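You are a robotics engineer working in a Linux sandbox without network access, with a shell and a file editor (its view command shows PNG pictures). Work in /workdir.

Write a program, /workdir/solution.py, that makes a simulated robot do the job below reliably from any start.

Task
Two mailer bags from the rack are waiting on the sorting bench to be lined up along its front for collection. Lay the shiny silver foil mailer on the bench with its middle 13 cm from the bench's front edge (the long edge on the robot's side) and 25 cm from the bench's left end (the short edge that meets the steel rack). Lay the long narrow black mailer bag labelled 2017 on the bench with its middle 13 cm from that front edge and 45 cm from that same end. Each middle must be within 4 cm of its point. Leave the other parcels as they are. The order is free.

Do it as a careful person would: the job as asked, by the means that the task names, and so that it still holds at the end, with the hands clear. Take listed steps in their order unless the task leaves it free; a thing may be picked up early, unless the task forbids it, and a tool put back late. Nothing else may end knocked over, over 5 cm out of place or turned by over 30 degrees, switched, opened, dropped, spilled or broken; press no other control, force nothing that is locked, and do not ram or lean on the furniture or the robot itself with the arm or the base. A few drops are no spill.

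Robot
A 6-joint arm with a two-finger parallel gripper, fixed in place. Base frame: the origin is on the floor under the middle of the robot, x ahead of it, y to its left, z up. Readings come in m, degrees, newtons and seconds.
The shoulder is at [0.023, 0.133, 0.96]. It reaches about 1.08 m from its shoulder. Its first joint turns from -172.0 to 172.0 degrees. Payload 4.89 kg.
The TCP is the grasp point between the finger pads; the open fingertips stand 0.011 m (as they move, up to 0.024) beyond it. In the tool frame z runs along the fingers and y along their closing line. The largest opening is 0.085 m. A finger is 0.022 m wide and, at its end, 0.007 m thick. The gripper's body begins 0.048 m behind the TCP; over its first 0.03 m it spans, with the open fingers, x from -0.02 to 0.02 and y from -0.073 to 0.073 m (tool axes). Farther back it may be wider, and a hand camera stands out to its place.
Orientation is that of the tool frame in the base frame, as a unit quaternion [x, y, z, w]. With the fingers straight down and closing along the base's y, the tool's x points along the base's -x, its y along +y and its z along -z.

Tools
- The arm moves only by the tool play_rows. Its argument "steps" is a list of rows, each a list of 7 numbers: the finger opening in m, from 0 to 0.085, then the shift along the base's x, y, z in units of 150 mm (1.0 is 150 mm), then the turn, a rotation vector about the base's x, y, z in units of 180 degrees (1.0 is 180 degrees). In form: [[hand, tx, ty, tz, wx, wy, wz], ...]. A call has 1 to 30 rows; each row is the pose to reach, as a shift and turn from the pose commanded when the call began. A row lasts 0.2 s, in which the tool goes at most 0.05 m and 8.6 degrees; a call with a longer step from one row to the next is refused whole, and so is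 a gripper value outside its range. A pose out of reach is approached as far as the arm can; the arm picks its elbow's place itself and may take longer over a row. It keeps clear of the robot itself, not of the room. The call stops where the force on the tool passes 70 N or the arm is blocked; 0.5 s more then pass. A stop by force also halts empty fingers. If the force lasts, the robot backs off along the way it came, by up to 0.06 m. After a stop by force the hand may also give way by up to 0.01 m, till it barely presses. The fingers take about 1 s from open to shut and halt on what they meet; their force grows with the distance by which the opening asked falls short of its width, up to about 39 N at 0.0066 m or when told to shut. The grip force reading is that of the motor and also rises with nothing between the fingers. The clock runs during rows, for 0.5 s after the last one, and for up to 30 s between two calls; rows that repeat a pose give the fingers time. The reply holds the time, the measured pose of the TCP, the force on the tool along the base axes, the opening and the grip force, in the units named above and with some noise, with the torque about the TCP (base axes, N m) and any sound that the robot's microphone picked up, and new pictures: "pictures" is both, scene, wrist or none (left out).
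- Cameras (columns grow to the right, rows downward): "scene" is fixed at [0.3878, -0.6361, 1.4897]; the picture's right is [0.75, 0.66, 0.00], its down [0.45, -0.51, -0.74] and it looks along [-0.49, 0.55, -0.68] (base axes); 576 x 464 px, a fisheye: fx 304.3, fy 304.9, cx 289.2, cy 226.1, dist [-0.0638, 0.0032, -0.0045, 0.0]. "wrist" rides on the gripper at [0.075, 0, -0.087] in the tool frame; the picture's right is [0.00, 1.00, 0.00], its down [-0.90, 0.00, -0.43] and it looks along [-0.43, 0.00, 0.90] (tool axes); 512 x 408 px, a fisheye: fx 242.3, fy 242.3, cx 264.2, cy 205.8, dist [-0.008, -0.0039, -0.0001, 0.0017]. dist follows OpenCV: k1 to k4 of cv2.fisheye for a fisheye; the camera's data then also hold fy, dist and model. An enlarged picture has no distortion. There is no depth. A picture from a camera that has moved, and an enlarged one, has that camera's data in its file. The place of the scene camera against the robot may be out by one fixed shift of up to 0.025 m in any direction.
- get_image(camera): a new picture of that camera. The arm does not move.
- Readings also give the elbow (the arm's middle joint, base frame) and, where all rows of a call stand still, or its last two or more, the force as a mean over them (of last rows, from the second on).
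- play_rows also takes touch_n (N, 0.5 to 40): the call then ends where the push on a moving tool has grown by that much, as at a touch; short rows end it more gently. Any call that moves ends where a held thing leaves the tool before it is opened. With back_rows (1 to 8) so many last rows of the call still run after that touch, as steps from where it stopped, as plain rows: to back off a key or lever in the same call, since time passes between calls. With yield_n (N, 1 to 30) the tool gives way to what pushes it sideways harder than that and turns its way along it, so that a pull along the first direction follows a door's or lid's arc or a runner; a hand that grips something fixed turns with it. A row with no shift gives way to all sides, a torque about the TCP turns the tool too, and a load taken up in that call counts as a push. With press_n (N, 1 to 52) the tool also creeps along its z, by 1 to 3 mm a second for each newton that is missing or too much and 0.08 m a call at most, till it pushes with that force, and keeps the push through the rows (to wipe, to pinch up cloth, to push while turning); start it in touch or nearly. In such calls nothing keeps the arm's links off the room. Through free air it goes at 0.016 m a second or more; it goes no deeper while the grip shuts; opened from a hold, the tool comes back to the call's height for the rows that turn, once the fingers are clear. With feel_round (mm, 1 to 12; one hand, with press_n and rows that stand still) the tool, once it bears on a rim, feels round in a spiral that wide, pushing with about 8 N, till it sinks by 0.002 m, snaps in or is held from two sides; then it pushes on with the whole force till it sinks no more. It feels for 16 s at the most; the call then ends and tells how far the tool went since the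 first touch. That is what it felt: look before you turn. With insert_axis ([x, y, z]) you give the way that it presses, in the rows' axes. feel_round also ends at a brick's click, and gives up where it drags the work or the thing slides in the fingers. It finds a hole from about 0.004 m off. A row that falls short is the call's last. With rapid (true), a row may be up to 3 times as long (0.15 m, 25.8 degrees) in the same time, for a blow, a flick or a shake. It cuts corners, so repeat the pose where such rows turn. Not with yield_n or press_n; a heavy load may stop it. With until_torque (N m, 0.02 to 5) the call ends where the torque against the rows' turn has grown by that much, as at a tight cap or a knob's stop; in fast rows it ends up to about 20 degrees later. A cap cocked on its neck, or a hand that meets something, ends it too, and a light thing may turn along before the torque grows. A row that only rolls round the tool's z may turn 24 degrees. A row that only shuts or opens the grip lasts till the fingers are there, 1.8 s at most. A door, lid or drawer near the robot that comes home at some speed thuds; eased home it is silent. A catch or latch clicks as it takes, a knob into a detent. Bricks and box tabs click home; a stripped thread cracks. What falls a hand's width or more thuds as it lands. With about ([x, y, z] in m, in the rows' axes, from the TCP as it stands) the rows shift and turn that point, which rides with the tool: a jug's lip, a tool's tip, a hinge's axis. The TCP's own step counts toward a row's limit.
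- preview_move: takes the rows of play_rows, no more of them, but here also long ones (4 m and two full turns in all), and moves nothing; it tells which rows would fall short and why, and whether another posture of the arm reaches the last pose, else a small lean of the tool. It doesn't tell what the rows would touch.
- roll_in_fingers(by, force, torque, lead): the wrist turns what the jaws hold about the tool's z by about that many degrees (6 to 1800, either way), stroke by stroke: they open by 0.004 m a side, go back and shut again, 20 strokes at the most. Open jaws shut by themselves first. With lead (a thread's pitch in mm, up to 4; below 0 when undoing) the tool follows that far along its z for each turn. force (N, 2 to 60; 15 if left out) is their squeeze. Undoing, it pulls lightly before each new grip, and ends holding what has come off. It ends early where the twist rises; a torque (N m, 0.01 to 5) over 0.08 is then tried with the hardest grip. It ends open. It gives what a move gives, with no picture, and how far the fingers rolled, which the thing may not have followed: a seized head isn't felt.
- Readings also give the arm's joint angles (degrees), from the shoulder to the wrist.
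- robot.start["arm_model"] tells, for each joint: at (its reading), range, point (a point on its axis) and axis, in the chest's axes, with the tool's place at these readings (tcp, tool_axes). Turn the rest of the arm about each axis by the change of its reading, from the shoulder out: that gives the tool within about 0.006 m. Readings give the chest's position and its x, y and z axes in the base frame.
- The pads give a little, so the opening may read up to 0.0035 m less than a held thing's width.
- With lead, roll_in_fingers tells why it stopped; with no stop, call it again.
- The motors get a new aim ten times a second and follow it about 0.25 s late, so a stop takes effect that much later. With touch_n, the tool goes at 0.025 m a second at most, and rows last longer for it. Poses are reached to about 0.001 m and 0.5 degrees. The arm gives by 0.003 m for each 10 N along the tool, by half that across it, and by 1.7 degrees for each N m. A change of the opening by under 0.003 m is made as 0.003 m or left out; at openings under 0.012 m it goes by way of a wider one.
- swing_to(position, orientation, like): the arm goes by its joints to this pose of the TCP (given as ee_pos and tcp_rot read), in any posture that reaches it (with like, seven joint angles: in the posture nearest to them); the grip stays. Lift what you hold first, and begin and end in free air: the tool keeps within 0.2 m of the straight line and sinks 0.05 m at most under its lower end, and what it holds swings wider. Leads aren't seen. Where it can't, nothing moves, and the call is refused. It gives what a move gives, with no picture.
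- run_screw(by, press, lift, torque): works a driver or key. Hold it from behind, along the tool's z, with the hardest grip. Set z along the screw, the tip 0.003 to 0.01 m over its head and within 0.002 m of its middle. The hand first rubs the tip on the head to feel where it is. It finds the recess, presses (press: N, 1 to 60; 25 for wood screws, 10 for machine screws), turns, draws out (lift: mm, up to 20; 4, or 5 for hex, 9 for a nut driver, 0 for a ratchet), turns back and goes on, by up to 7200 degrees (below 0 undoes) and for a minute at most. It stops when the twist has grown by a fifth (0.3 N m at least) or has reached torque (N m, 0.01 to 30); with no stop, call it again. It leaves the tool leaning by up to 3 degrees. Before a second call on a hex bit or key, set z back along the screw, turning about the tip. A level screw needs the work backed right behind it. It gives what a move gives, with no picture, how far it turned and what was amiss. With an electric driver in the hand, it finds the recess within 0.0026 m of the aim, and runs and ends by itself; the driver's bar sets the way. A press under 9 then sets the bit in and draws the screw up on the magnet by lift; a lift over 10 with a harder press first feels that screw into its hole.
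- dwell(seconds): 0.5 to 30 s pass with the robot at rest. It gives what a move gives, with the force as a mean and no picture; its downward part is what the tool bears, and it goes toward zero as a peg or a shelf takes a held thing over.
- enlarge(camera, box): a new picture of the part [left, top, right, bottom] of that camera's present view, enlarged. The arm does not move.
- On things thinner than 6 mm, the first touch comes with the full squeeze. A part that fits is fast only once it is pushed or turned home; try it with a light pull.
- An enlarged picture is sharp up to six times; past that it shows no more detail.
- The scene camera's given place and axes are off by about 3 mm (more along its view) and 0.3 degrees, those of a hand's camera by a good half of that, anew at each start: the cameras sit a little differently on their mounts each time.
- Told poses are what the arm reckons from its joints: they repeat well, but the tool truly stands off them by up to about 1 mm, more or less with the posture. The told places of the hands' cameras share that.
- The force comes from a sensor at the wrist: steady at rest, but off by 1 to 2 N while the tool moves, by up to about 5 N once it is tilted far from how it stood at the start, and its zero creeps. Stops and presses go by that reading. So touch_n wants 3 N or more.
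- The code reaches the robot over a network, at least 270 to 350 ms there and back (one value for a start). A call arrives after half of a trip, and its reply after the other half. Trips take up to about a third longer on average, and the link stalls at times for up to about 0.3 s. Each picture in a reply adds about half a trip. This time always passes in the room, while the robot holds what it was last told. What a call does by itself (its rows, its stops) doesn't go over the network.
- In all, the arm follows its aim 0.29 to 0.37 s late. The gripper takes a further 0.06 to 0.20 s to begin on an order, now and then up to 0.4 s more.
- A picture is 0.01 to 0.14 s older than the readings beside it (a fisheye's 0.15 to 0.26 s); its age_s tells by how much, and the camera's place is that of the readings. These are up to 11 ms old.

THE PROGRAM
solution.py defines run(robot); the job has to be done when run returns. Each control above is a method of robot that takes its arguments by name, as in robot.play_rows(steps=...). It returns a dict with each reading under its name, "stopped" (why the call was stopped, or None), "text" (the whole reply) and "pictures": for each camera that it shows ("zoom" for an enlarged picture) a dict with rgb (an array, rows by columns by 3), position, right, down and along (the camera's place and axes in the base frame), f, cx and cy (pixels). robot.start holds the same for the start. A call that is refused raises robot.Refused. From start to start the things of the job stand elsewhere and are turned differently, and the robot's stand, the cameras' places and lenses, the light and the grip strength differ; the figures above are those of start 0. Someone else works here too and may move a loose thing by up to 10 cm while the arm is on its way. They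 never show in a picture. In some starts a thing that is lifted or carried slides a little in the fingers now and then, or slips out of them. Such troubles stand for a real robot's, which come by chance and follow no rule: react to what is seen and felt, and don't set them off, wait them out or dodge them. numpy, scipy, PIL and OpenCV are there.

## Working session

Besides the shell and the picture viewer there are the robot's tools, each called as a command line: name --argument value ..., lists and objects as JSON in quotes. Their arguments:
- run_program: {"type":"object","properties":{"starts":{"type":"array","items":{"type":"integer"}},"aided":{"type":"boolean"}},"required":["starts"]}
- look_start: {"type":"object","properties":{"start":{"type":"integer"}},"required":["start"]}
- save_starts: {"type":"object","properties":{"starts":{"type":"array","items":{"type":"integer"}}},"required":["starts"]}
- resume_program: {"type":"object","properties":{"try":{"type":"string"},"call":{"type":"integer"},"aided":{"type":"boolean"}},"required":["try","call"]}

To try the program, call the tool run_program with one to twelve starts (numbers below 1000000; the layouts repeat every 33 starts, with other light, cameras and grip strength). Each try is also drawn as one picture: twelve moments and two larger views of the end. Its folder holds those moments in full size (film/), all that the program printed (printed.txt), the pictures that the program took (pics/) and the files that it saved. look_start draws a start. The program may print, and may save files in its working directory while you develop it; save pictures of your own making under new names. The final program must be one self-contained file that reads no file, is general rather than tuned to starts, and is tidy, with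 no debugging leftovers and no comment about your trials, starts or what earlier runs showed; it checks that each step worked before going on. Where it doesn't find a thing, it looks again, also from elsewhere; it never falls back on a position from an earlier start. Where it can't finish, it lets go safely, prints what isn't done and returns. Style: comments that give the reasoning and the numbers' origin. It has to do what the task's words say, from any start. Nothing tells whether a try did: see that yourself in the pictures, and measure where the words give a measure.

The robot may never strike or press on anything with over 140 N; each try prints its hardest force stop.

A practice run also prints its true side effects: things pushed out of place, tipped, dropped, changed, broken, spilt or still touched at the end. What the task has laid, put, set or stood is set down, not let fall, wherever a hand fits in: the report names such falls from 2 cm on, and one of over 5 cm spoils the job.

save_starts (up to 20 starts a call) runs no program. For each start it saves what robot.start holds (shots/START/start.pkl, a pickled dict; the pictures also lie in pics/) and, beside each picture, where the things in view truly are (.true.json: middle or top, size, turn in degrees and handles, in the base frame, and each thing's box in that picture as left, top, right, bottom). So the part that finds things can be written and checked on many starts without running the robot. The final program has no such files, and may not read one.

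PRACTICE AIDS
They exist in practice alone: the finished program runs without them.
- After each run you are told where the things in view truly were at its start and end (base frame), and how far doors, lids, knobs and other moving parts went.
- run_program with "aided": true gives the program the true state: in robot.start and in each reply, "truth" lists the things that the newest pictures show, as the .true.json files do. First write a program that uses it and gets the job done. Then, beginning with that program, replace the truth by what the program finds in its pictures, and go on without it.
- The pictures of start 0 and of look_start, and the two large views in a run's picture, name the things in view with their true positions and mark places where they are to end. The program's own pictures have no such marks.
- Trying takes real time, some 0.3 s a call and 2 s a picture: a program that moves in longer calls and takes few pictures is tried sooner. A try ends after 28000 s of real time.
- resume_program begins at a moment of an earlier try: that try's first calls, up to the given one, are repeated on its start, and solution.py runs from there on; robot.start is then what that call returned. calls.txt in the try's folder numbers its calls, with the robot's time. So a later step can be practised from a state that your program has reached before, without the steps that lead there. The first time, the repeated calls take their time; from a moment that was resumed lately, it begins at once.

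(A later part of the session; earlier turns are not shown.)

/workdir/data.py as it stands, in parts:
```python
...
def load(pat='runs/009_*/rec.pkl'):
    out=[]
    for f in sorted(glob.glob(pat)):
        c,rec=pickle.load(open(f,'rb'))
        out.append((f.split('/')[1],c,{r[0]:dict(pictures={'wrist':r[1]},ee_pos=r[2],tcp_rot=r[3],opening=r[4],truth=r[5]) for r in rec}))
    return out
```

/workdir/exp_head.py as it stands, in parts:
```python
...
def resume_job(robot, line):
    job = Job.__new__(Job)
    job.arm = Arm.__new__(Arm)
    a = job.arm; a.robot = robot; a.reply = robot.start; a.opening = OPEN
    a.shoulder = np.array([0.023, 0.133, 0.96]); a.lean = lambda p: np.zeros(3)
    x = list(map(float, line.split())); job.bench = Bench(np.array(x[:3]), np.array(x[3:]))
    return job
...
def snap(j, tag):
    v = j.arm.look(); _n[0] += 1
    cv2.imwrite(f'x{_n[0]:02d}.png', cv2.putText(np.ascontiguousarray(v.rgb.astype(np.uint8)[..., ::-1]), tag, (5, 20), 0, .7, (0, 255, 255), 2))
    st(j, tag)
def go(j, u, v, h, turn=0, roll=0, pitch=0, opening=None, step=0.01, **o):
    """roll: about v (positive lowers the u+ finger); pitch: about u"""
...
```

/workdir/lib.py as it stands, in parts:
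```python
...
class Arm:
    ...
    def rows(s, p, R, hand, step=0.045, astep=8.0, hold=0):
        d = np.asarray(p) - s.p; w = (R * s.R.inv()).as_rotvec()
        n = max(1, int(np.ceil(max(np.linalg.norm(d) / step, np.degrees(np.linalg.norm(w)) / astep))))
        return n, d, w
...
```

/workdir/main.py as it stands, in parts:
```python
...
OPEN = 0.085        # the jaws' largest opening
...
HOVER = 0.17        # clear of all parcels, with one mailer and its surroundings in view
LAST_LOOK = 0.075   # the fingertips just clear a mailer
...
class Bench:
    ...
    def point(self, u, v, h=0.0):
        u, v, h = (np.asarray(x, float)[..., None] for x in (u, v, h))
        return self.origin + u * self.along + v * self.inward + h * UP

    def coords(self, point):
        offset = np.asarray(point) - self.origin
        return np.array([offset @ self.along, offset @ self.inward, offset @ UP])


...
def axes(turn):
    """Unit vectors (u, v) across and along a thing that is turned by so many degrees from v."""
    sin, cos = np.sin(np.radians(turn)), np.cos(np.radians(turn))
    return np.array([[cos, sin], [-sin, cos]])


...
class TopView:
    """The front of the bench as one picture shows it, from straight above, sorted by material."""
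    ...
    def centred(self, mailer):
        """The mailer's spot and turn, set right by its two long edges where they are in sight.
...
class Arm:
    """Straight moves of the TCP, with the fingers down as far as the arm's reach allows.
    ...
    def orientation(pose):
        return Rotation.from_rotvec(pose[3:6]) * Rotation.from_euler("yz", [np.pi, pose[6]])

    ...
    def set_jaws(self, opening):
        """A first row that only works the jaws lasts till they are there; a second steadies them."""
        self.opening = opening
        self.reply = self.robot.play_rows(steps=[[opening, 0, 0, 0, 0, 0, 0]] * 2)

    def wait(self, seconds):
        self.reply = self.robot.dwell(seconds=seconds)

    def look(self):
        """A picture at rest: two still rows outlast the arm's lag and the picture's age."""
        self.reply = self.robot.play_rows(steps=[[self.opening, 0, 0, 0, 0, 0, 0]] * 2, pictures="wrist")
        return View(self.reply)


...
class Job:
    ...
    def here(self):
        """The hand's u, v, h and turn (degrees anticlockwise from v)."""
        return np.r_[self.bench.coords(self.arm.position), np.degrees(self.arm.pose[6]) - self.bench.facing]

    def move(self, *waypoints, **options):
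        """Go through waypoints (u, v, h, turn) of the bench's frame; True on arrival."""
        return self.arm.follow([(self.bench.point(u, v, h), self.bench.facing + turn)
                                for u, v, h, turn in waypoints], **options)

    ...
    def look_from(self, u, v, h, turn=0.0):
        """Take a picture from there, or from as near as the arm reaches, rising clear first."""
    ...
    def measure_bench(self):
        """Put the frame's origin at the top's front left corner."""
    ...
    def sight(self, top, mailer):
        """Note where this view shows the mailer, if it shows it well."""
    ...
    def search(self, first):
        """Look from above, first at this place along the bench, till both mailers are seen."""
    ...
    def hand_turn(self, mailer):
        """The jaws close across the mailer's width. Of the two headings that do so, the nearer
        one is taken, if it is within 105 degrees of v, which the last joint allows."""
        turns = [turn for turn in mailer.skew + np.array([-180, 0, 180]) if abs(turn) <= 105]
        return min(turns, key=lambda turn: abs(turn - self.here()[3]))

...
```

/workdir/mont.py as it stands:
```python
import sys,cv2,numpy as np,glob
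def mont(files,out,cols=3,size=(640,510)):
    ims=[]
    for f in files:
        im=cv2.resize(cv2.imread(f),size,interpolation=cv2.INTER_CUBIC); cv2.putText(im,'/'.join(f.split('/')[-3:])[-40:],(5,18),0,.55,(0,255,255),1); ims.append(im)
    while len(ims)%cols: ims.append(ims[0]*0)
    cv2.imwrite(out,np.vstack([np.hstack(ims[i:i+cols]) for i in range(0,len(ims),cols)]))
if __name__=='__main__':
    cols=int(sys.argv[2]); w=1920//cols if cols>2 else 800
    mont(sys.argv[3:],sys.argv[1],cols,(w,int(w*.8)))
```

View /workdir/pics/a.png

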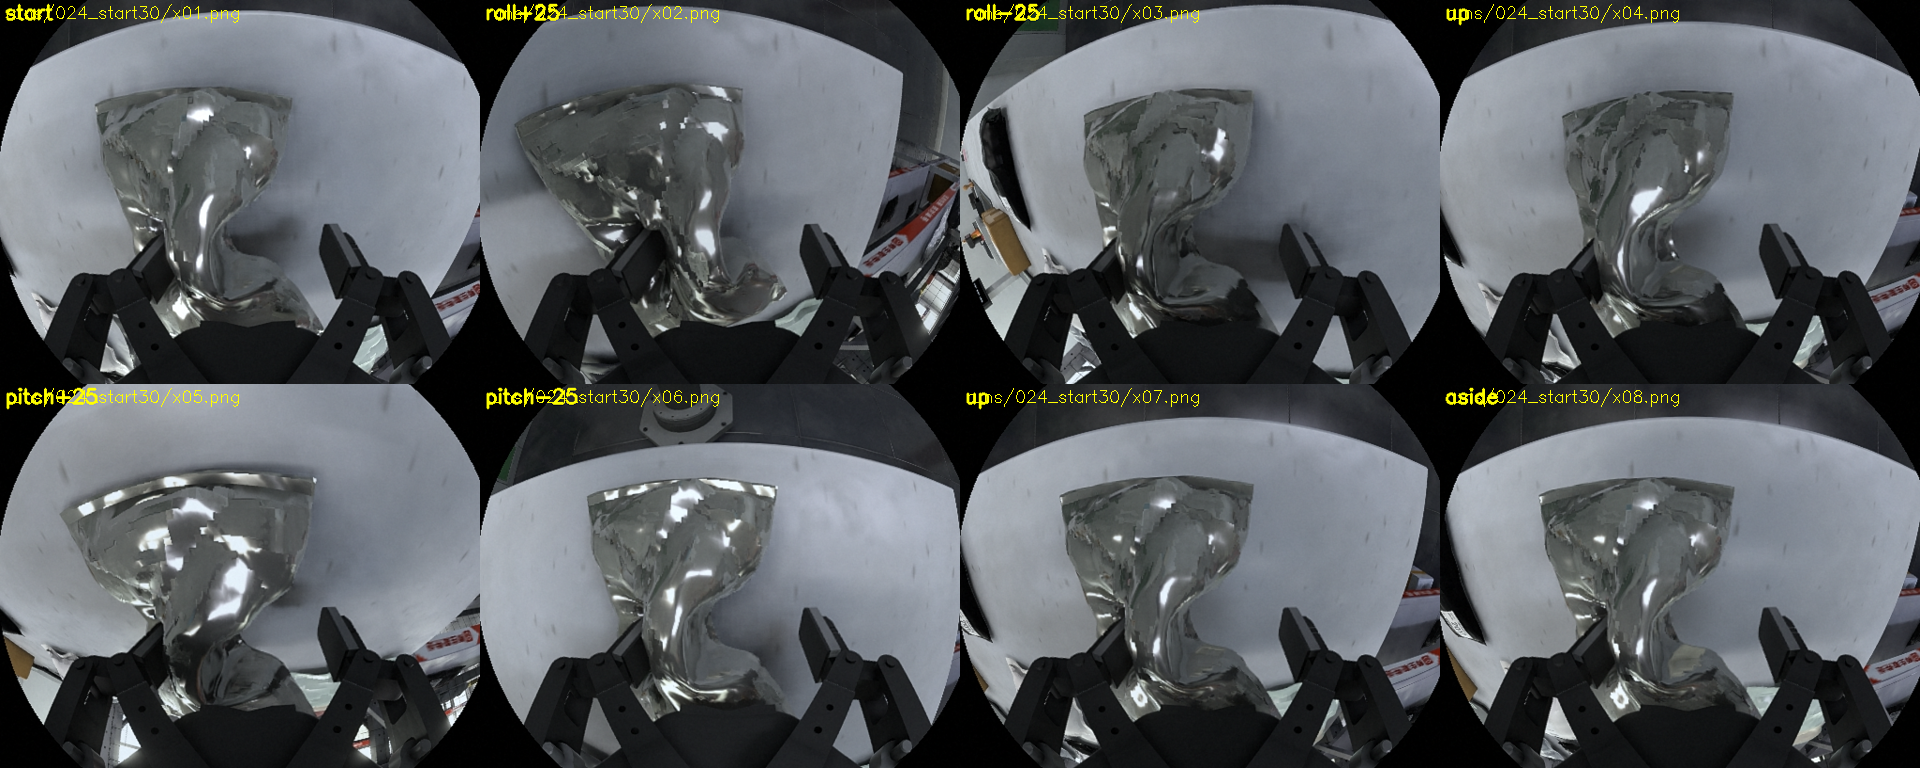

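```bash
cd /workdir && cat >> exp_head.py <<'EOF'
def tips(j, poses, **o):
    """poses: (side, u, v, h of that fingertip's inner edge, turn, roll, opening); side +1 = u+ finger"""
    a = j.arm; p0 = a.position; R0 = Rotation.from_quat(a.reply['tcp_rot']); rows = []
    for side, u, v, h, turn, roll, op in poses:
        R = Rotation.from_rotvec(np.radians(roll) * j.bench.inward) * Arm.orientation(np.r_[0, 0, 0, 0, 0, 0, np.radians(j.bench.facing + turn)])
        p = j.bench.point(u, v, h) - R.apply([0, -side * op / 2, 0.024 - 0.013 * (op / .085) ** 2])
        rows.append([float(op), *((p - p0) / .15).tolist(), *((R * R0.inv()).as_rotvec() / np.pi).tolist()])
    a.opening = rows[-1][0]
    a.reply = a.robot.play_rows(steps=rows, **o)
def tip_now(j, side):
    a = j.arm; op = a.reply['opening']
    return j.bench.coords(a.position + Rotation.from_quat(a.reply['tcp_rot']).apply([0, -side * op / 2, 0.024 - 0.013 * (op / .085) ** 2]))
def tipmove(j, side, frm, to, n, **o):
    tips(j, [(side, *p) for p in np.linspace(np.r_[tip_now(j, side), frm], to, n + 1)[1:]], **o)
EOF
cat > exp7.py <<'EOF'
def run(robot):
    j = resume_job(robot, '0.1654 0.8032 0.7777 0.7078 0.7064 0.0')
    tipmove(j, 1, (0, 0, .085), (.29, .13, .010, 0, 45, .085), 12); snap(j, 'roll+45')
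    tipmove(j, 1, (0, 45, .085), (.29, .13, .010, 0, 45, .028), 12); snap(j, 'close')
    u, v, h = tip_now(j, -1); print(u, v, h)
    tipmove(j, -1, (0, 45, .028), (u, v, .010, 0, 0, .028), 12); snap(j, 'level')
    tipmove(j, -1, (0, 0, .028), (u, v, .008, 0, -35, .028), 12); snap(j, 'roll-35')
    tipmove(j, -1, (0, -35, .028), (u, v, .008, 0, -35, .085), 12); snap(j, 'opened')
    tipmove(j, -1, (0, -35, .085), (u, v, .05, 0, 0, .085), 12); snap(j, 'level')
    go(j, .25, .13, .09); snap(j, 'up')
    j.move((0.29, 0.13, 0.09, 0), step=0.01); snap(j, 'aside')
EOF
cat main.py exp_head.py exp7.py > solution.py
```

```text
(no output)
```

resume_program --try "021_start30" --call 30

```text
start 30: the program ran to its end; ended at 104 s after 16 calls; force stops 0; side effects: mailer is still touched; picture: runs/025_start30/film.png
truly, at the start (base frame, m): foil mailer middle [0.864, 0.272, 0.799], turned 37.0 degrees; sorting bench front top [0.859, 0.293, 0.78], turned -45.0 degrees; mailer bag middle [0.721, 0.433, 0.805], turned 45.0 degrees
truly, at the end (base frame, m): foil mailer middle [0.484, 0.671, 0.862]; sorting bench front top [0.859, 0.293, 0.78], turned -45.0 degrees; mailer bag middle [0.721, 0.433, 0.805], turned 45.0 degrees; mailer bag middle [0.668, 0.833, 0.809], turned -45.0 degrees; mailer bag middle [0.518, 0.988, 0.801], turned -45.0 degrees; mailer bag middle [0.828, 0.702, 0.807], turned -45.0 degrees
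roll+45 t70.6 at[269 131  50   0] op85.7 gf0.1 F[1.97, 0.19, 4.81] T[-0.11, -0.04, 0.0] 
close t76.1 at[295 131  37   0] op30.5 gf2.4 F[1.12, 2.12, 7.61] T[0.11, 0.08, -0.07] 
0.2682874712628117 0.13062792597967754 0.03217930363788235
level t81.0 at[280 131  34   0] op31.2 gf4.8 F[-1.45, 2.76, 9.63] T[0.3, 0.3, -0.06] 
roll-35 t85.9 at[267 130  32   0] op29.5 gf2.2 F[-1.65, 0.81, 4.92] T[0.25, -0.07, 0.23] 
opened t90.9 at[298 130  39   0] op82.8 gf0.1 F[-1.29, -0.91, -0.06] T[0.19, -0.11, 0.18] 
level t96.0 at[311 130  61   0] op85.9 gf0.0 F[0.24, 0.1, -1.3] T[0.14, 0.01, -0.02] 
up t99.9 at[250 130  90   0] op85.9 gf0.0 F[0.17, 0.15, -0.9] T[0.17, -0.01, 0.03] 
aside t103.3 at[290 130  90   0] op85.2 gf0.1 F[0.21, 0.41, -0.96] T[0.13, -0.06, 0.02]
```

```bash
cd /workdir && python3 mont.py pics/a.png 4 runs/025_start30/x*.png
```

```text
(no output)
```

View /workdir/pics/a.png

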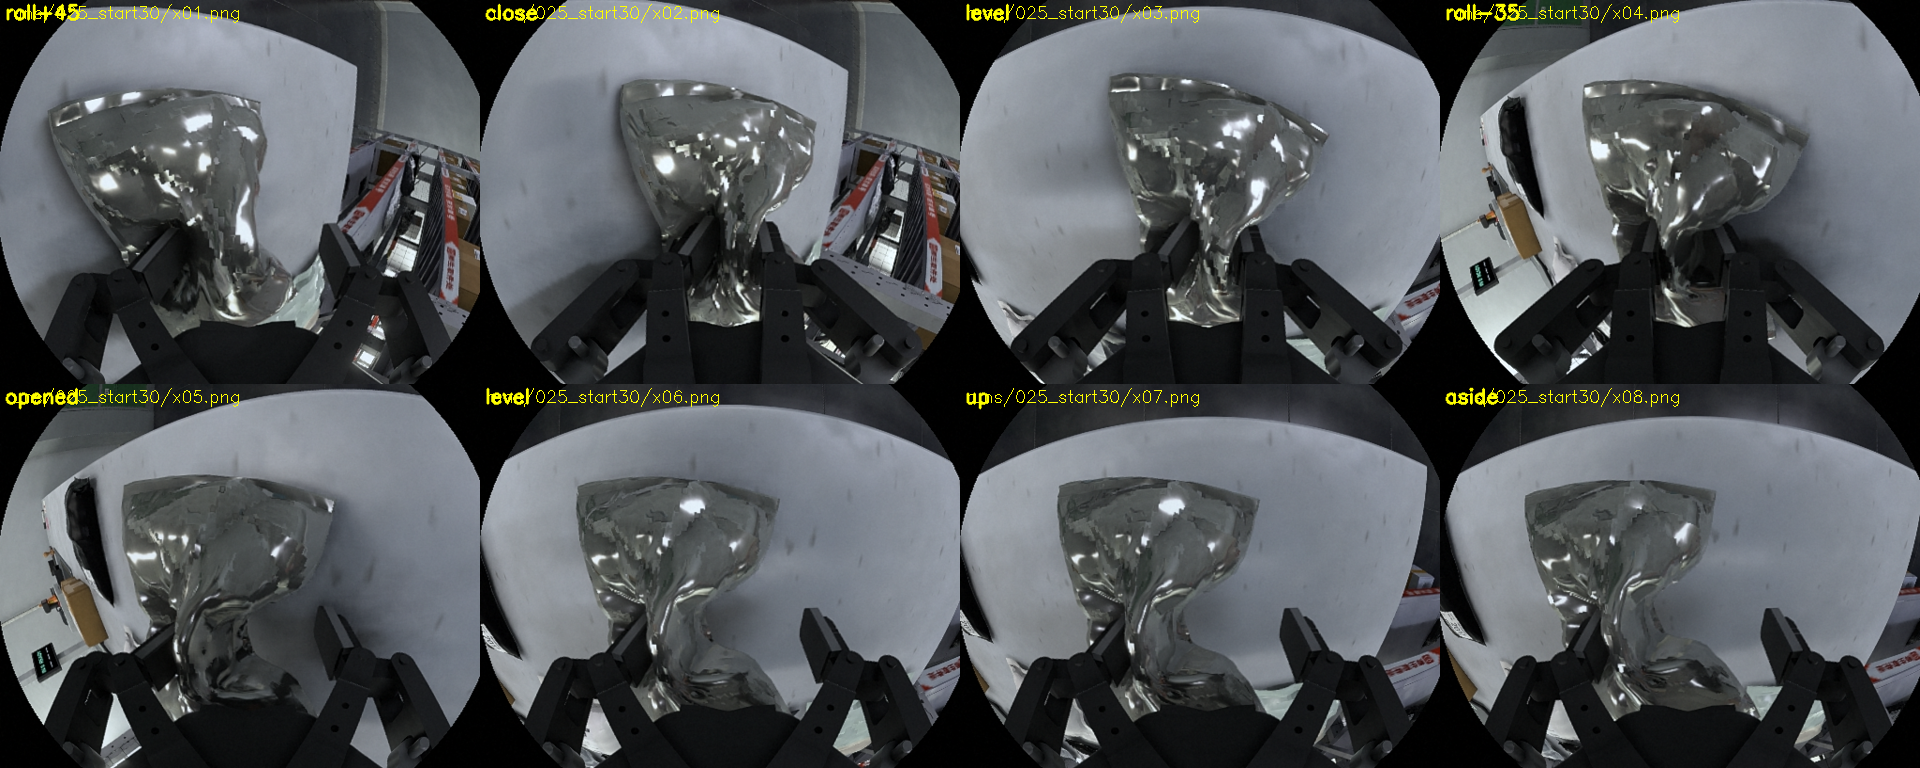

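```bash
cd /workdir && python3 - <<'EOF'
s=open('exp_head.py').read()
s=s.replace("""        R = Rotation.from_rotvec(np.radians(roll) * j.bench.inward) * Arm.orientation(np.r_[0, 0, 0, 0, 0, 0, np.radians(j.bench.facing + turn)])
        p = j.bench.point(u, v, h) - R""","""        R = Arm.orientation(np.r_[0, 0, 0, 0, 0, 0, np.radians(j.bench.facing + turn)]) * Rotation.from_rotvec([-np.radians(roll), 0, 0])
        p = j.bench.point(u, v, h) - R""")
open('exp_head.py','w').write(s)
EOF
cat > exp7.py <<'EOF'
def run(robot):
    j = resume_job(robot, '0.1654 0.8032 0.7777 0.7078 0.7064 0.0')
    tipmove(j, 1, (0, 0, .085), (.29, .13, .006, 0, 30, .085), 12); snap(j, 'roll+30')
    tipmove(j, 1, (0, 30, .085), (.29, .13, .006, 40, 30, .085), 12); snap(j, 'twist40')
    tipmove(j, 1, (40, 30, .085), (.29, .13, .006, 80, 30, .07), 12); snap(j, 'twist80')
    u, v, h = tip_now(j, -1); print(u, v, h)
    tipmove(j, -1, (80, 30, .07), (u, v, .008, 80, 0, .07), 12); snap(j, 'level')
    tipmove(j, -1, (80, 0, .07), (u, v, .006, 80, -35, .07), 12); snap(j, 'roll-35')
    tipmove(j, -1, (80, -35, .07), (u, v, .006, 80, -45, .085), 12); snap(j, 'opened')
    tipmove(j, -1, (80, -45, .085), (u, v, .06, 80, -20, .085), 12); snap(j, 'lift')
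    go(j, .25, .13, .09); snap(j, 'up')
EOF
cat main.py exp_head.py exp7.py > solution.py
```

```text
(no output)
```

resume_program --try "021_start30" --call 30

```text
start 30: the program ran to its end; ended at 107 s after 16 calls; force stops 0; side effects: mailer is still touched; picture: runs/026_start30/film.png
truly, at the start (base frame, m): foil mailer middle [0.864, 0.272, 0.799], turned 37.0 degrees; sorting bench front top [0.859, 0.293, 0.78], turned -45.0 degrees; mailer bag middle [0.721, 0.433, 0.805], turned 45.0 degrees
truly, at the end (base frame, m): foil mailer middle [0.449, 0.702, 0.863]; sorting bench front top [0.859, 0.293, 0.78], turned -45.0 degrees; mailer bag middle [0.721, 0.433, 0.805], turned 45.0 degrees; mailer bag middle [0.668, 0.833, 0.809], turned -45.0 degrees; mailer bag middle [0.518, 0.988, 0.801], turned -45.0 degrees; mailer bag middle [0.828, 0.702, 0.807], turned -45.0 degrees
roll+30 t70.6 at[260 131  40   0] op85.2 gf0.1 F[1.8, -0.68, 7.22] T[-0.17, -0.1, -0.03] 
twist40 t75.5 at[265 110  36  40] op84.7 gf0.1 F[2.88, 1.24, 4.79] T[-0.02, 0.07, -0.07] 
twist80 t80.3 at[286 106  35  80] op71.5 gf0.1 F[2.04, -0.41, 3.09] T[0.1, 0.11, -0.26] 
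0.27915205967112544 0.06865053435335408 0.04057827236992728
level t85.3 at[285 103  23  80] op72.0 gf0.1 F[-1.13, -0.92, 3.21] T[0.2, 0.0, -0.05] 
roll-35 t90.1 at[283  88  38  80] op73.7 gf0.1 F[-1.59, -1.31, 2.68] T[-0.08, 0.21, 0.02] 
opened t95.3 at[283  90  44  80] op84.7 gf0.0 F[-3.01, -1.43, 3.5] T[-0.12, 0.4, 0.02] 
lift t100.2 at[285 105  85  80] op85.2 gf0.1 F[-1.1, -0.34, -0.47] T[0.02, 0.11, 0.01] 
up t106.2 at[250 130  90   0] op85.2 gf0.1 F[-0.02, 0.06, -0.65] T[0.1, 0.06, 0.01]
```

```bash
cd /workdir && python3 mont.py pics/a.png 4 runs/026_start30/x*.png
```

```text
(no output)
```

View /workdir/pics/a.png

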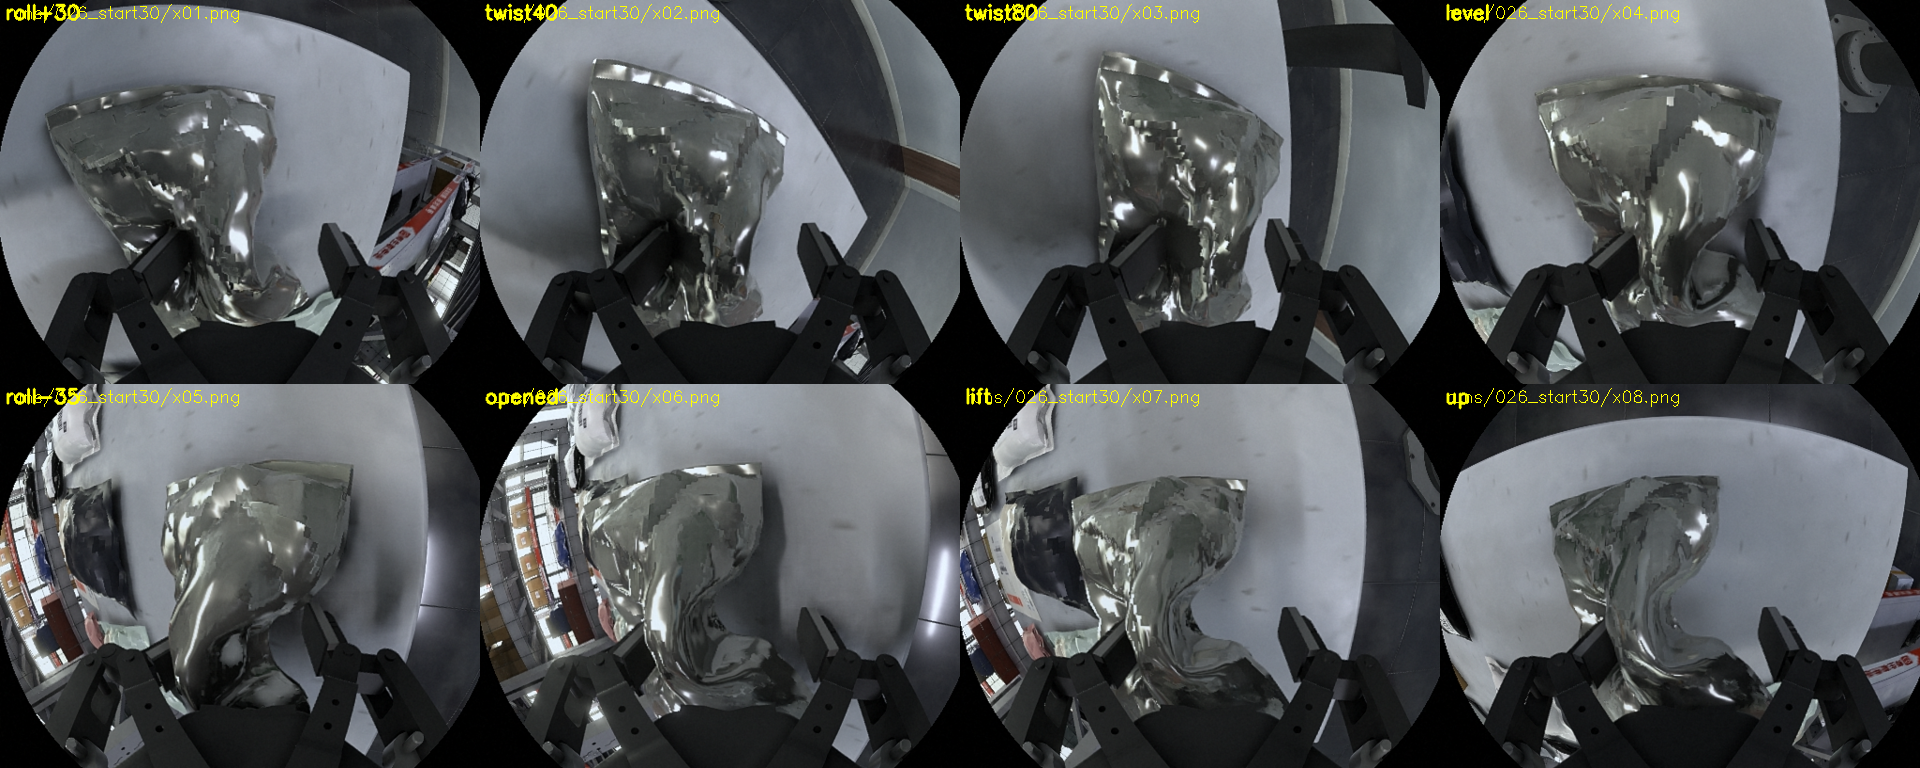

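```bash
cd /workdir && cat > exp7.py <<'EOF'
def run(robot):
    j = resume_job(robot, '0.1654 0.8032 0.7777 0.7078 0.7064 0.0')
    for gap in (.055, .042):
        tipmove(j, 1, (0, 0, .085), (.29, .13, .004, 0, 35, .085), 12)
        tipmove(j, 1, (0, 35, .085), (.29, .13, .004, 0, 35, gap), 8); snap(j, 'close')
        tipmove(j, 1, (0, 35, gap), (.29, .13, .002, 0, -3, gap), 12); snap(j, 'level')
        u, v, h = tip_now(j, -1); print(u, v, h)
        tipmove(j, -1, (0, -3, gap), (u, v, .0, 0, -35, gap), 12); snap(j, 'roll-35')
        tipmove(j, -1, (0, -35, gap), (u, v, .0, 0, -35, .085), 12); snap(j, 'opened')
        tipmove(j, -1, (0, -35, .085), (u, v, .05, 0, 0, .085), 12)
        go(j, .25, .13, .06); snap(j, 'up')
    for k in range(2):
        rows = [[.085, 0, 0, z / .15, 0, 0, 0] for z in (.06, .06, -.01, -.01) * 5 + (0, 0)]
        j.arm.reply = robot.play_rows(steps=rows, rapid=True); snap(j, 'shaken')
EOF
cat main.py exp_head.py exp7.py > solution.py
```

```text
(no output)
```

resume_program --try "021_start30" --call 30

```text
start 30: the program ran to its end; ended at 141 s after 28 calls; force stops 0; side effects: mailer is still touched; picture: runs/027_start30/film.png
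truly, at the start (base frame, m): foil mailer middle [0.864, 0.272, 0.799], turned 37.0 degrees; sorting bench front top [0.859, 0.293, 0.78], turned -45.0 degrees; mailer bag middle [0.721, 0.433, 0.805], turned 45.0 degrees
truly, at the end (base frame, m): foil mailer middle [0.449, 0.699, 0.836]; sorting bench front top [0.859, 0.293, 0.78], turned -45.0 degrees; mailer bag middle [0.721, 0.433, 0.805], turned 45.0 degrees; mailer bag middle [0.668, 0.833, 0.809], turned -45.0 degrees; mailer bag middle [0.518, 0.988, 0.801], turned -45.0 degrees; mailer bag middle [0.828, 0.702, 0.807], turned -45.0 degrees
close t73.3 at[278 131  33   0] op58.1 gf0.4 F[1.4, 0.74, 3.79] T[0.02, 0.02, -0.07] 
level t78.9 at[260 131  24   0] op58.3 gf3.2 F[0.72, 0.66, 11.43] T[0.31, 0.1, -0.06] 
0.2317952704462247 0.130889587966635 0.0047864736150214915
roll-35 t83.8 at[243 130  26   0] op60.0 gf0.6 F[-2.06, 0.69, 3.48] T[0.36, -0.04, 0.12] 
opened t88.7 at[261 131  33   0] op85.9 gf1.0 F[-2.42, 0.75, 2.67] T[0.24, -0.05, 0.16] 
up t95.3 at[251 130  60   0] op84.7 gf0.0 F[0.15, -0.55, -0.46] T[0.29, 0.03, -0.03] 
close t103.7 at[284 130  33   0] op45.6 gf4.0 F[0.22, 2.95, 6.14] T[0.0, 0.02, -0.1] 
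level t108.6 at[269 131  26   0] op45.6 gf2.6 F[3.16, -0.36, 10.88] T[0.21, -0.01, -0.04] 
0.2469477723139183 0.13091650940537294 0.004431230725313151
roll-35 t113.5 at[249 131  29   0] op46.1 gf3.2 F[-2.84, 2.78, 9.95] T[0.42, 0.04, 0.14] 
opened t120.0 at[278 130  29   0] op88.1 gf0.0 F[-2.52, -1.63, 2.48] T[0.27, -0.05, 0.22] 
up t126.8 at[250 130  60   0] op85.2 gf0.0 F[0.32, -0.15, -0.17] T[0.22, 0.07, -0.03] 
shaken t133.7 at[250 130  60   0] op85.2 gf0.0 F[0.15, -0.01, -0.93] T[0.2, 0.18, 0.02] 
shaken t140.7 at[250 130  60   0] op85.7 gf0.1 F[0.33, -0.47, -0.4] T[0.17, 0.16, 0.02]
```

```bash
cd /workdir && python3 mont.py pics/a.png 4 runs/027_start30/x*.png
```

```text
(no output)
```

View /workdir/pics/a.png

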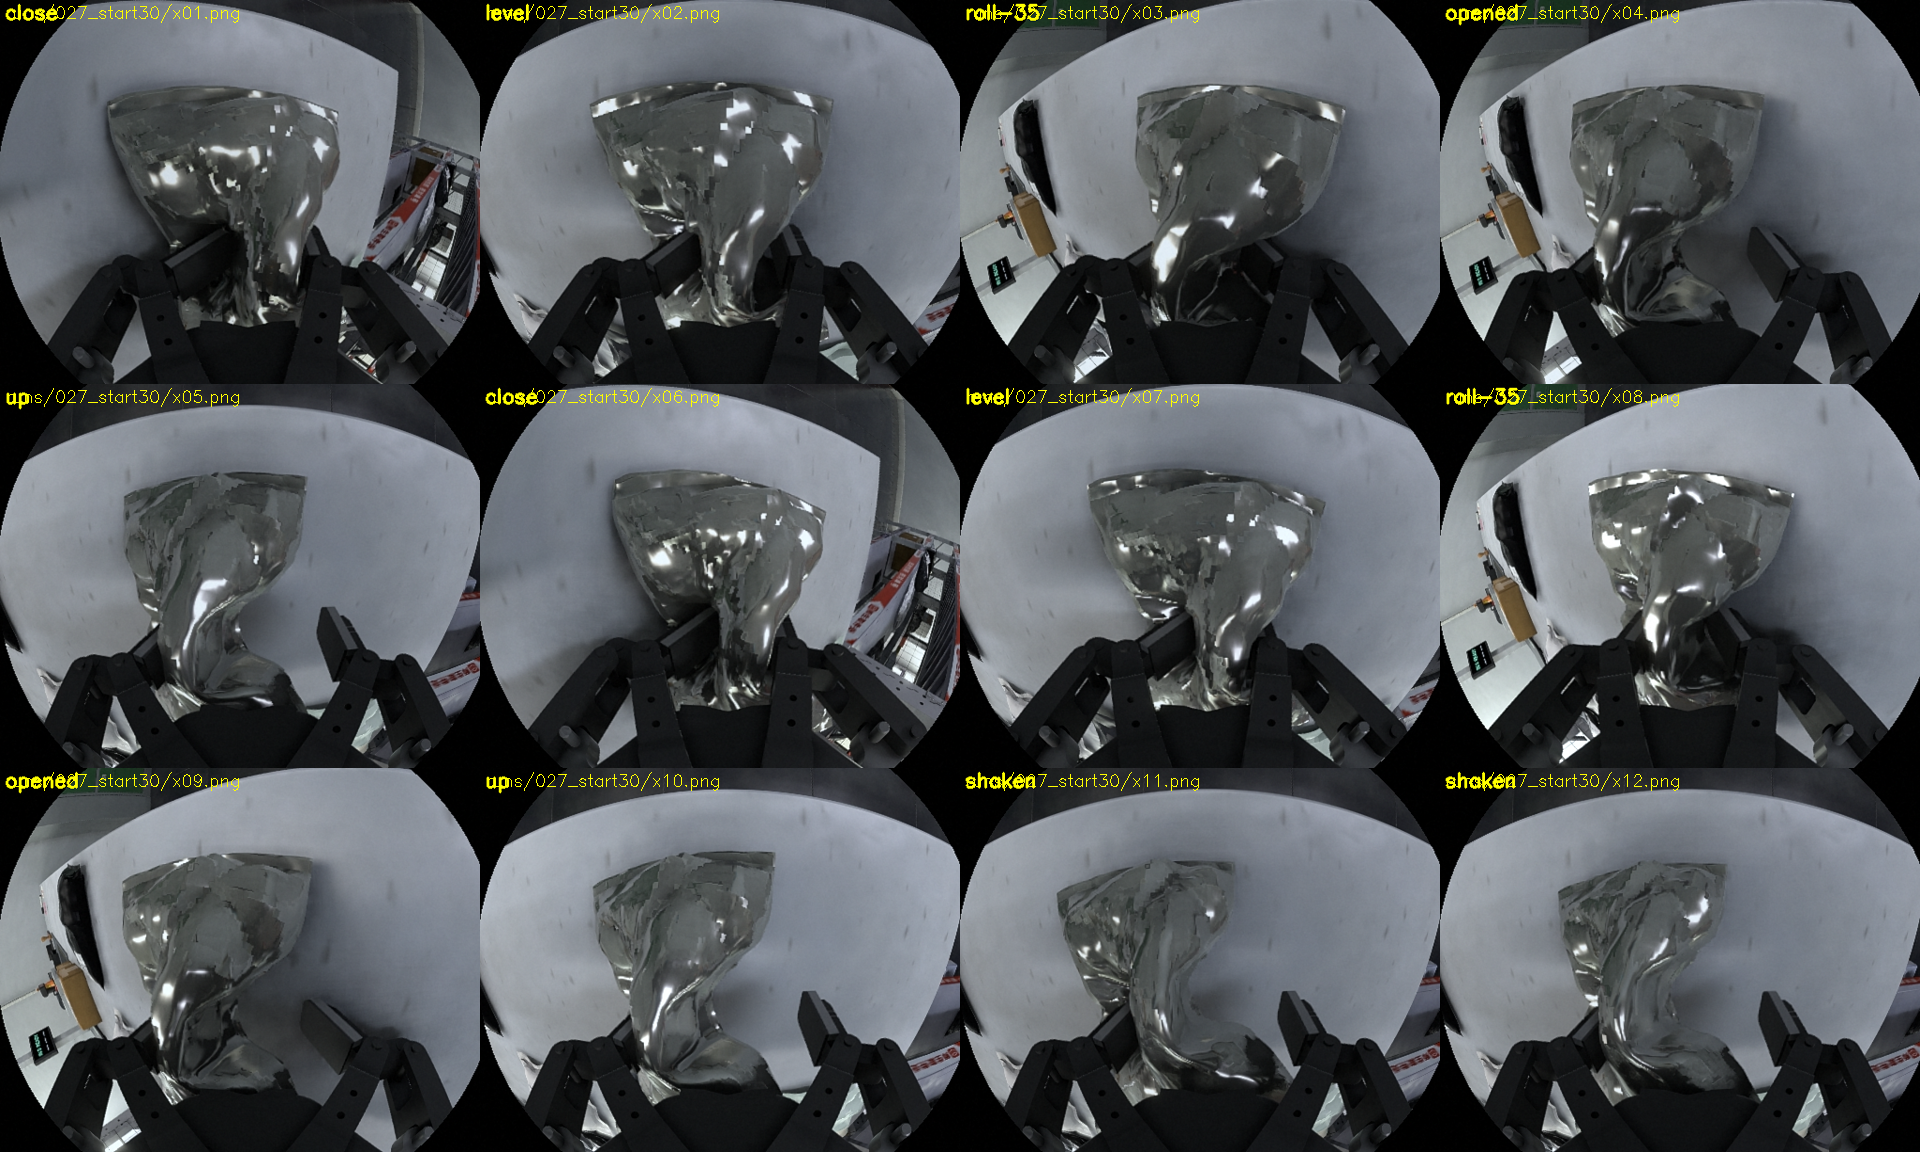

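```bash
cd /workdir && cat var.py | head -70; python3 - <<'EOF'
import json
print(json.load(open('/workdir/shots/0/pics/000_wrist.true.json')))
EOF
```

```text
VAR={251:(0.023,0.015,0.0,0.0,True),69:(0.023,0,0.015,0.015,False),292:(0.023,0,0.025,0.025,False),583:(0.013,0,0.0,0.0,False),623:(0.023,0.015,0.0,0.015,True),617:(0.023,0.015,0.0,0.025,True)}
{'time_s': 0.0, 'things': [{'name': 'foil mailer', 'centre': [0.915, 0.354, 0.799], 'size': [0.2, 0.12, 0.037], 'yaw': 133.0, 'tilt': 0, 'foot_top_z': [0.78, 0.817], 'box': [254, 288, 344, 341]}, {'name': 'sorting bench front', 'top': [0.894, 0.329, 0.78], 'size': [1.64, 0.23], 'yaw': -45.0}, {'name': 'mailer bag', 'centre': [0.756, 0.469, 0.805], 'size': [0.235, 0.117, 0.05], 'yaw': 45.0, 'tilt': 0, 'foot_top_z': [0.78, 0.83], 'box': [304, 218, 411, 294]}]}
```

```bash
cd /workdir && cat > exp8.py <<'EOF'

def tiplen(op): return 0.024 - 0.013 * (op / .085) ** 2
def sweep(j, op1, tip1, n):
    """close to op1 in n rows, the fingertips going linearly to height tip1"""
    a = j.arm; op0 = a.opening; h0 = j.here()[2]; tip0 = h0 - tiplen(op0); rows = []
    for k in range(1, n + 1):
        op = op0 + (op1 - op0) * k / n
        rows.append([op, 0, 0, float((tip0 + (tip1 - tip0) * k / n + tiplen(op) - h0) / .15), 0, 0, 0])
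    a.opening = op1
    a.reply = a.robot.play_rows(steps=rows + [rows[-1]] * 3)
def down(j, spot, turn, h): j.move((*spot, h, turn), step=0.005, touch_n=12)
def V0(j, spot, turn): down(j, spot, turn, .026); j.arm.set_jaws(.018)
def V1(j, spot, turn): down(j, spot, turn, .026); sweep(j, .012, .016, 10)
def V2(j, spot, turn): down(j, spot, turn, .026); sweep(j, .015, .010, 10)
def V3(j, spot, turn): down(j, spot, turn, .033); j.arm.set_jaws(.013)
VARS = dict(V0=V0, V1=V1, V2=V2, V3=V3)
OFFSETS = (.010, -.010)
def truth(j, near):
    T = [j.bench.coords(t['centre']) for t in j.arm.reply['truth'] if 'centre' in t and 'mailer' in t['name']]
    return min(T, key=lambda c: np.linalg.norm(c[:2] - near))
def run(robot):
    rng = np.random.default_rng(int(abs(robot.start['ee_pos'][0]) * 1e6) + SEED)
    j = Job(robot); j.measure_bench(); j.search(0.7)
    F = open('res.txt', 'w')
    for m in (j.black, j.foil):
        for name in rng.permutation(list(VARS)):
            for _ in range(3):
                aim = m.spot
                top = TopView(j.look_from(*aim, HOVER, j.hand_turn(m)), j.bench); j.sight(top, m)
                if np.linalg.norm(m.spot - aim) < .03: break
            m.spot, m.turn = top.centred(m); turn = j.hand_turn(m)
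            j.move((*m.spot, LAST_LOOK, turn), step=.025); j.arm.look()
            c = truth(j, m.spot); err = axes(turn) @ (m.spot - c[:2])
            if np.linalg.norm(err) > .03: m.spot = c[:2]; continue
            off = rng.choice(OFFSETS); spot = c[:2] + np.array([off, rng.uniform(-.012, .012)]) @ axes(turn)
            j.move((*spot, LAST_LOOK - .005, turn))
            VARS[name](j, spot, turn); r0 = j.arm.reply; h0 = j.here()[2]
            j.move((*spot, h0 + .035, turn), step=.012); r1 = j.arm.reply
            j.move((*spot, h0 + .06, turn), (*spot, h0 + .03, turn), (*spot, h0 + .06, turn), step=.016); j.arm.wait(5); j.arm.look(); r2 = j.arm.reply
            hang = truth(j, spot)[2] - j.here()[2]
            j.move((*spot, h0 + .009, turn), step=.005, touch_n=8); j.arm.set_jaws(OPEN)
            j.move((*spot, .075, turn), step=.01); j.arm.look(); z = truth(j, spot)[2]; waited = 0
            zz = z
            while zz > .03 and waited < 120:
                j.move((*spot, .055, turn), step=.01); j.arm.wait(30); waited += 30
                j.move((*spot, .075, turn), step=.01); j.arm.look(); zz = truth(j, spot)[2]
            print(m.name[0], name, f"off {off*1000:.0f} err {err[0]*1000:.1f} h0 {h0*1000:.0f} Fz {r0['wrist_force'][2]} op {r0['opening']*1000:.1f} gf {r0['grasp_force']} {r1['grasp_force']} {r2['grasp_force']} hang {hang*1000:.0f} z {z*1000:.0f}", 'SNAG' if z > .03 else 'ok', waited, file=F, flush=True)
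            if zz > .03: return
            m.spot = truth(j, spot)[:2]
EOF
(cat main.py; echo "SEED=0"; cat exp8.py) > solution.py
```

```text
(no output)
```

run_program --starts '[2,5,6,8,9,10,12,15,18,19,20,21]' --aided true

```text
start 2: the program ran to its end; ended at 275 s after 122 calls; force stops 0; side effects: none; picture: runs/028_start2/film.png
truly, at the start (base frame, m): foil mailer middle [0.76, 0.307, 0.799], turned 28.0 degrees; sorting bench front top [0.788, 0.293, 0.78], turned -45.0 degrees; mailer bag middle [0.65, 0.433, 0.805], turned 45.0 degrees
truly, at the end (base frame, m): foil mailer middle [0.786, 0.263, 0.795]; sorting bench front top [0.788, 0.293, 0.78], turned -45.0 degrees; mailer bag middle [0.634, 0.473, 0.797]; parcel box middle [0.972, 0.442, 0.815], turned -39.0 degrees; parcel box middle [1.078, 0.35, 0.81], turned -49.0 degrees; mailer bag middle [0.757, 0.702, 0.807], turned -45.0 degrees

start 5: the program ran to its end; ended at 416 s after 145 calls; force stops 0; side effects: none; picture: runs/028_start5/film.png
truly, at the start (base frame, m): foil mailer middle [0.877, 0.297, 0.799], turned -35.0 degrees; sorting bench front top [0.859, 0.293, 0.78], turned -45.0 degrees; mailer bag middle [0.721, 0.433, 0.805], turned 45.0 degrees
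truly, at the end (base frame, m): foil mailer middle [0.88, 0.304, 0.796]; sorting bench front top [0.859, 0.293, 0.78], turned -45.0 degrees; mailer bag middle [0.738, 0.418, 0.797]; parcel box middle [1.043, 0.442, 0.815], turned -39.0 degrees; parcel box middle [1.149, 0.35, 0.81], turned -49.0 degrees; mailer bag middle [0.828, 0.702, 0.807], turned -45.0 degrees
truly, parts that move: flat kitchen scale tare button slides from 0 (shut) to 2 (open) mm: -0 at the start, -0 to -0 on the way, -0 at the end

start 6: the program ran to its end; ended at 407 s after 109 calls; force stops 0; side effects: mailer is still touched; picture: runs/028_start6/film.png
truly, at the start (base frame, m): foil mailer middle [0.844, 0.286, 0.799], turned 142.0 degrees; sorting bench front top [0.859, 0.294, 0.78], turned -45.0 degrees; mailer bag middle [0.721, 0.434, 0.805], turned 45.0 degrees
truly, at the end (base frame, m): foil mailer middle [0.857, 0.289, 0.851]; sorting bench front top [0.859, 0.294, 0.78], turned -45.0 degrees; mailer bag middle [0.737, 0.426, 0.796]; parcel box middle [1.043, 0.442, 0.815], turned -39.0 degrees; parcel box middle [1.149, 0.35, 0.81], turned -49.0 degrees; mailer bag middle [0.828, 0.702, 0.807], turned -45.0 degrees

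start 8: the program ran to its end; ended at 191 s after 37 calls; force stops 0; side effects: mailer is still touched; picture: runs/028_start8/film.png
truly, at the start (base frame, m): foil mailer middle [0.793, 0.298, 0.799], turned 45.0 degrees; sorting bench front top [0.788, 0.293, 0.78], turned -45.0 degrees; mailer bag middle [0.652, 0.457, 0.805], turned 44.0 degrees
truly, at the end (base frame, m): foil mailer middle [0.793, 0.298, 0.799], turned 45.0 degrees; sorting bench front top [0.788, 0.293, 0.78], turned -45.0 degrees; mailer bag middle [0.669, 0.429, 0.84]; mailer bag middle [0.757, 0.702, 0.807], turned -45.0 degrees; parcel box middle [0.972, 0.442, 0.815], turned -39.0 degrees; mailer bag middle [0.598, 0.833, 0.809], turned -45.0 degrees; parcel box middle [1.078, 0.35, 0.81], turned -49.0 degrees

start 9: the program ran to its end; ended at 300 s after 135 calls; force stops 0; side effects: none; picture: runs/028_start9/film.png
truly, at the start (base frame, m): foil mailer middle [0.828, 0.263, 0.799], turned 45.0 degrees; sorting bench front top [0.824, 0.258, 0.78], turned -45.0 degrees; mailer bag middle [0.673, 0.412, 0.805], turned 143.0 degrees
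truly, at the end (base frame, m): foil mailer middle [0.839, 0.259, 0.796]; sorting bench front top [0.824, 0.258, 0.78], turned -45.0 degrees; mailer bag middle [0.685, 0.431, 0.796]; parcel box middle [1.008, 0.407, 0.815], turned -39.0 degrees; parcel box middle [1.114, 0.315, 0.81], turned -49.0 degrees; mailer bag middle [0.793, 0.667, 0.807], turned -45.0 degrees

start 10: the program ran to its end; ended at 309 s after 133 calls; force stops 0; side effects: none; picture: runs/028_start10/film.png
truly, at the start (base frame, m): foil mailer middle [0.76, 0.304, 0.799], turned -141.0 degrees; sorting bench front top [0.788, 0.294, 0.78], turned -45.0 degrees; mailer bag middle [0.643, 0.45, 0.805], turned 50.0 degrees
truly, at the end (base frame, m): foil mailer middle [0.748, 0.312, 0.795]; sorting bench front top [0.788, 0.294, 0.78], turned -45.0 degrees; mailer bag middle [0.674, 0.422, 0.796]; parcel box middle [0.972, 0.442, 0.815], turned -39.0 degrees; parcel box middle [1.078, 0.35, 0.81], turned -49.0 degrees; mailer bag middle [0.757, 0.702, 0.807], turned -45.0 degrees

start 12: the program ran to its end; ended at 331 s after 139 calls; force stops 0; side effects: none; picture: runs/028_start12/film.png
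truly, at the start (base frame, m): foil mailer middle [0.813, 0.333, 0.799], turned 33.0 degrees; sorting bench front top [0.824, 0.329, 0.78], turned -45.0 degrees; mailer bag middle [0.686, 0.469, 0.805], turned 45.0 degrees
truly, at the end (base frame, m): foil mailer middle [0.826, 0.33, 0.795]; sorting bench front top [0.824, 0.329, 0.78], turned -45.0 degrees; mailer bag middle [0.712, 0.451, 0.796]; parcel box middle [1.008, 0.477, 0.815], turned -39.0 degrees; parcel box middle [1.114, 0.385, 0.81], turned -49.0 degrees; mailer bag middle [0.793, 0.737, 0.807], turned -45.0 degrees

start 15: the program ran to its end; ended at 305 s after 135 calls; force stops 0; side effects: none; picture: runs/028_start15/film.png
truly, at the start (base frame, m): foil mailer middle [0.867, 0.38, 0.799], turned 31.0 degrees; mailer bag middle [0.721, 0.504, 0.805], turned 45.0 degrees
truly, at the end (base frame, m): foil mailer middle [0.867, 0.38, 0.796]; sorting bench front top [0.859, 0.364, 0.78], turned -45.0 degrees; mailer bag middle [0.726, 0.511, 0.796]; parcel box middle [1.043, 0.513, 0.815], turned -39.0 degrees; parcel box middle [1.149, 0.421, 0.81], turned -49.0 degrees; mailer bag middle [0.828, 0.773, 0.807], turned -45.0 degrees

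start 18: the program ran to its end; ended at 313 s after 92 calls; force stops 0; side effects: mailer is still touched; picture: runs/028_start18/film.png
truly, at the start (base frame, m): foil mailer middle [0.807, 0.34, 0.799], turned 52.0 degrees; mailer bag middle [0.686, 0.469, 0.805], turned 45.0 degrees
truly, at the end (base frame, m): foil mailer middle [0.83, 0.337, 0.835]; mailer bag middle [0.778, 0.499, 0.796]; parcel box middle [1.008, 0.477, 0.815], turned -39.0 degrees; parcel box middle [1.114, 0.385, 0.81], turned -49.0 degrees; mailer bag middle [0.793, 0.737, 0.807], turned -45.0 degrees

start 19: the program ran to its end; ended at 201 s after 44 calls; force stops 0; side effects: mailer is still touched; picture: runs/028_start19/film.png
truly, at the start (base frame, m): foil mailer middle [0.827, 0.282, 0.799], turned 133.0 degrees; sorting bench front top [0.824, 0.258, 0.78], turned -45.0 degrees; mailer bag middle [0.686, 0.398, 0.805], turned 45.0 degrees
truly, at the end (base frame, m): foil mailer middle [0.827, 0.282, 0.799], turned 133.0 degrees; sorting bench front top [0.824, 0.258, 0.78], turned -45.0 degrees; mailer bag middle [0.643, 0.403, 0.842]; mailer bag middle [0.793, 0.667, 0.807], turned -45.0 degrees; mailer bag middle [0.633, 0.797, 0.809], turned -45.0 degrees; parcel box middle [1.008, 0.407, 0.815], turned -39.0 degrees

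start 20: the program ran to its end; ended at 297 s after 133 calls; force stops 0; side effects: none; picture: runs/028_start20/film.png
truly, at the start (base frame, m): foil mailer middle [0.794, 0.281, 0.799], turned 152.0 degrees; sorting bench front top [0.788, 0.293, 0.78], turned -45.0 degrees; mailer bag middle [0.65, 0.433, 0.805], turned 45.0 degrees
truly, at the end (base frame, m): foil mailer middle [0.779, 0.308, 0.796]; sorting bench front top [0.788, 0.293, 0.78], turned -45.0 degrees; mailer bag middle [0.644, 0.436, 0.796]; parcel box middle [0.972, 0.442, 0.815], turned -39.0 degrees; parcel box middle [1.078, 0.35, 0.81], turned -49.0 degrees; mailer bag middle [0.757, 0.702, 0.807], turned -45.0 degrees
truly, parts that move: flat kitchen scale tare button slides from 0 (shut) to 2 (open) mm: -0 at the start, -0 to -0 on the way, -0 at the end

start 21: the program ran to its end; ended at 314 s after 135 calls; force stops 0; side effects: none; picture: runs/028_start21/film.png
truly, at the start (base frame, m): foil mailer middle [0.864, 0.298, 0.799], turned 45.0 degrees; sorting bench front top [0.859, 0.293, 0.78], turned -45.0 degrees; mailer bag middle [0.709, 0.428, 0.805], turned 90.0 degrees
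truly, at the end (base frame, m): foil mailer middle [0.857, 0.311, 0.796]; sorting bench front top [0.859, 0.293, 0.78], turned -45.0 degrees; mailer bag middle [0.724, 0.431, 0.796]; parcel box middle [1.043, 0.442, 0.815], turned -39.0 degrees; parcel box middle [1.149, 0.35, 0.81], turned -49.0 degrees; mailer bag middle [0.828, 0.702, 0.807], turned -45.0 degrees
```

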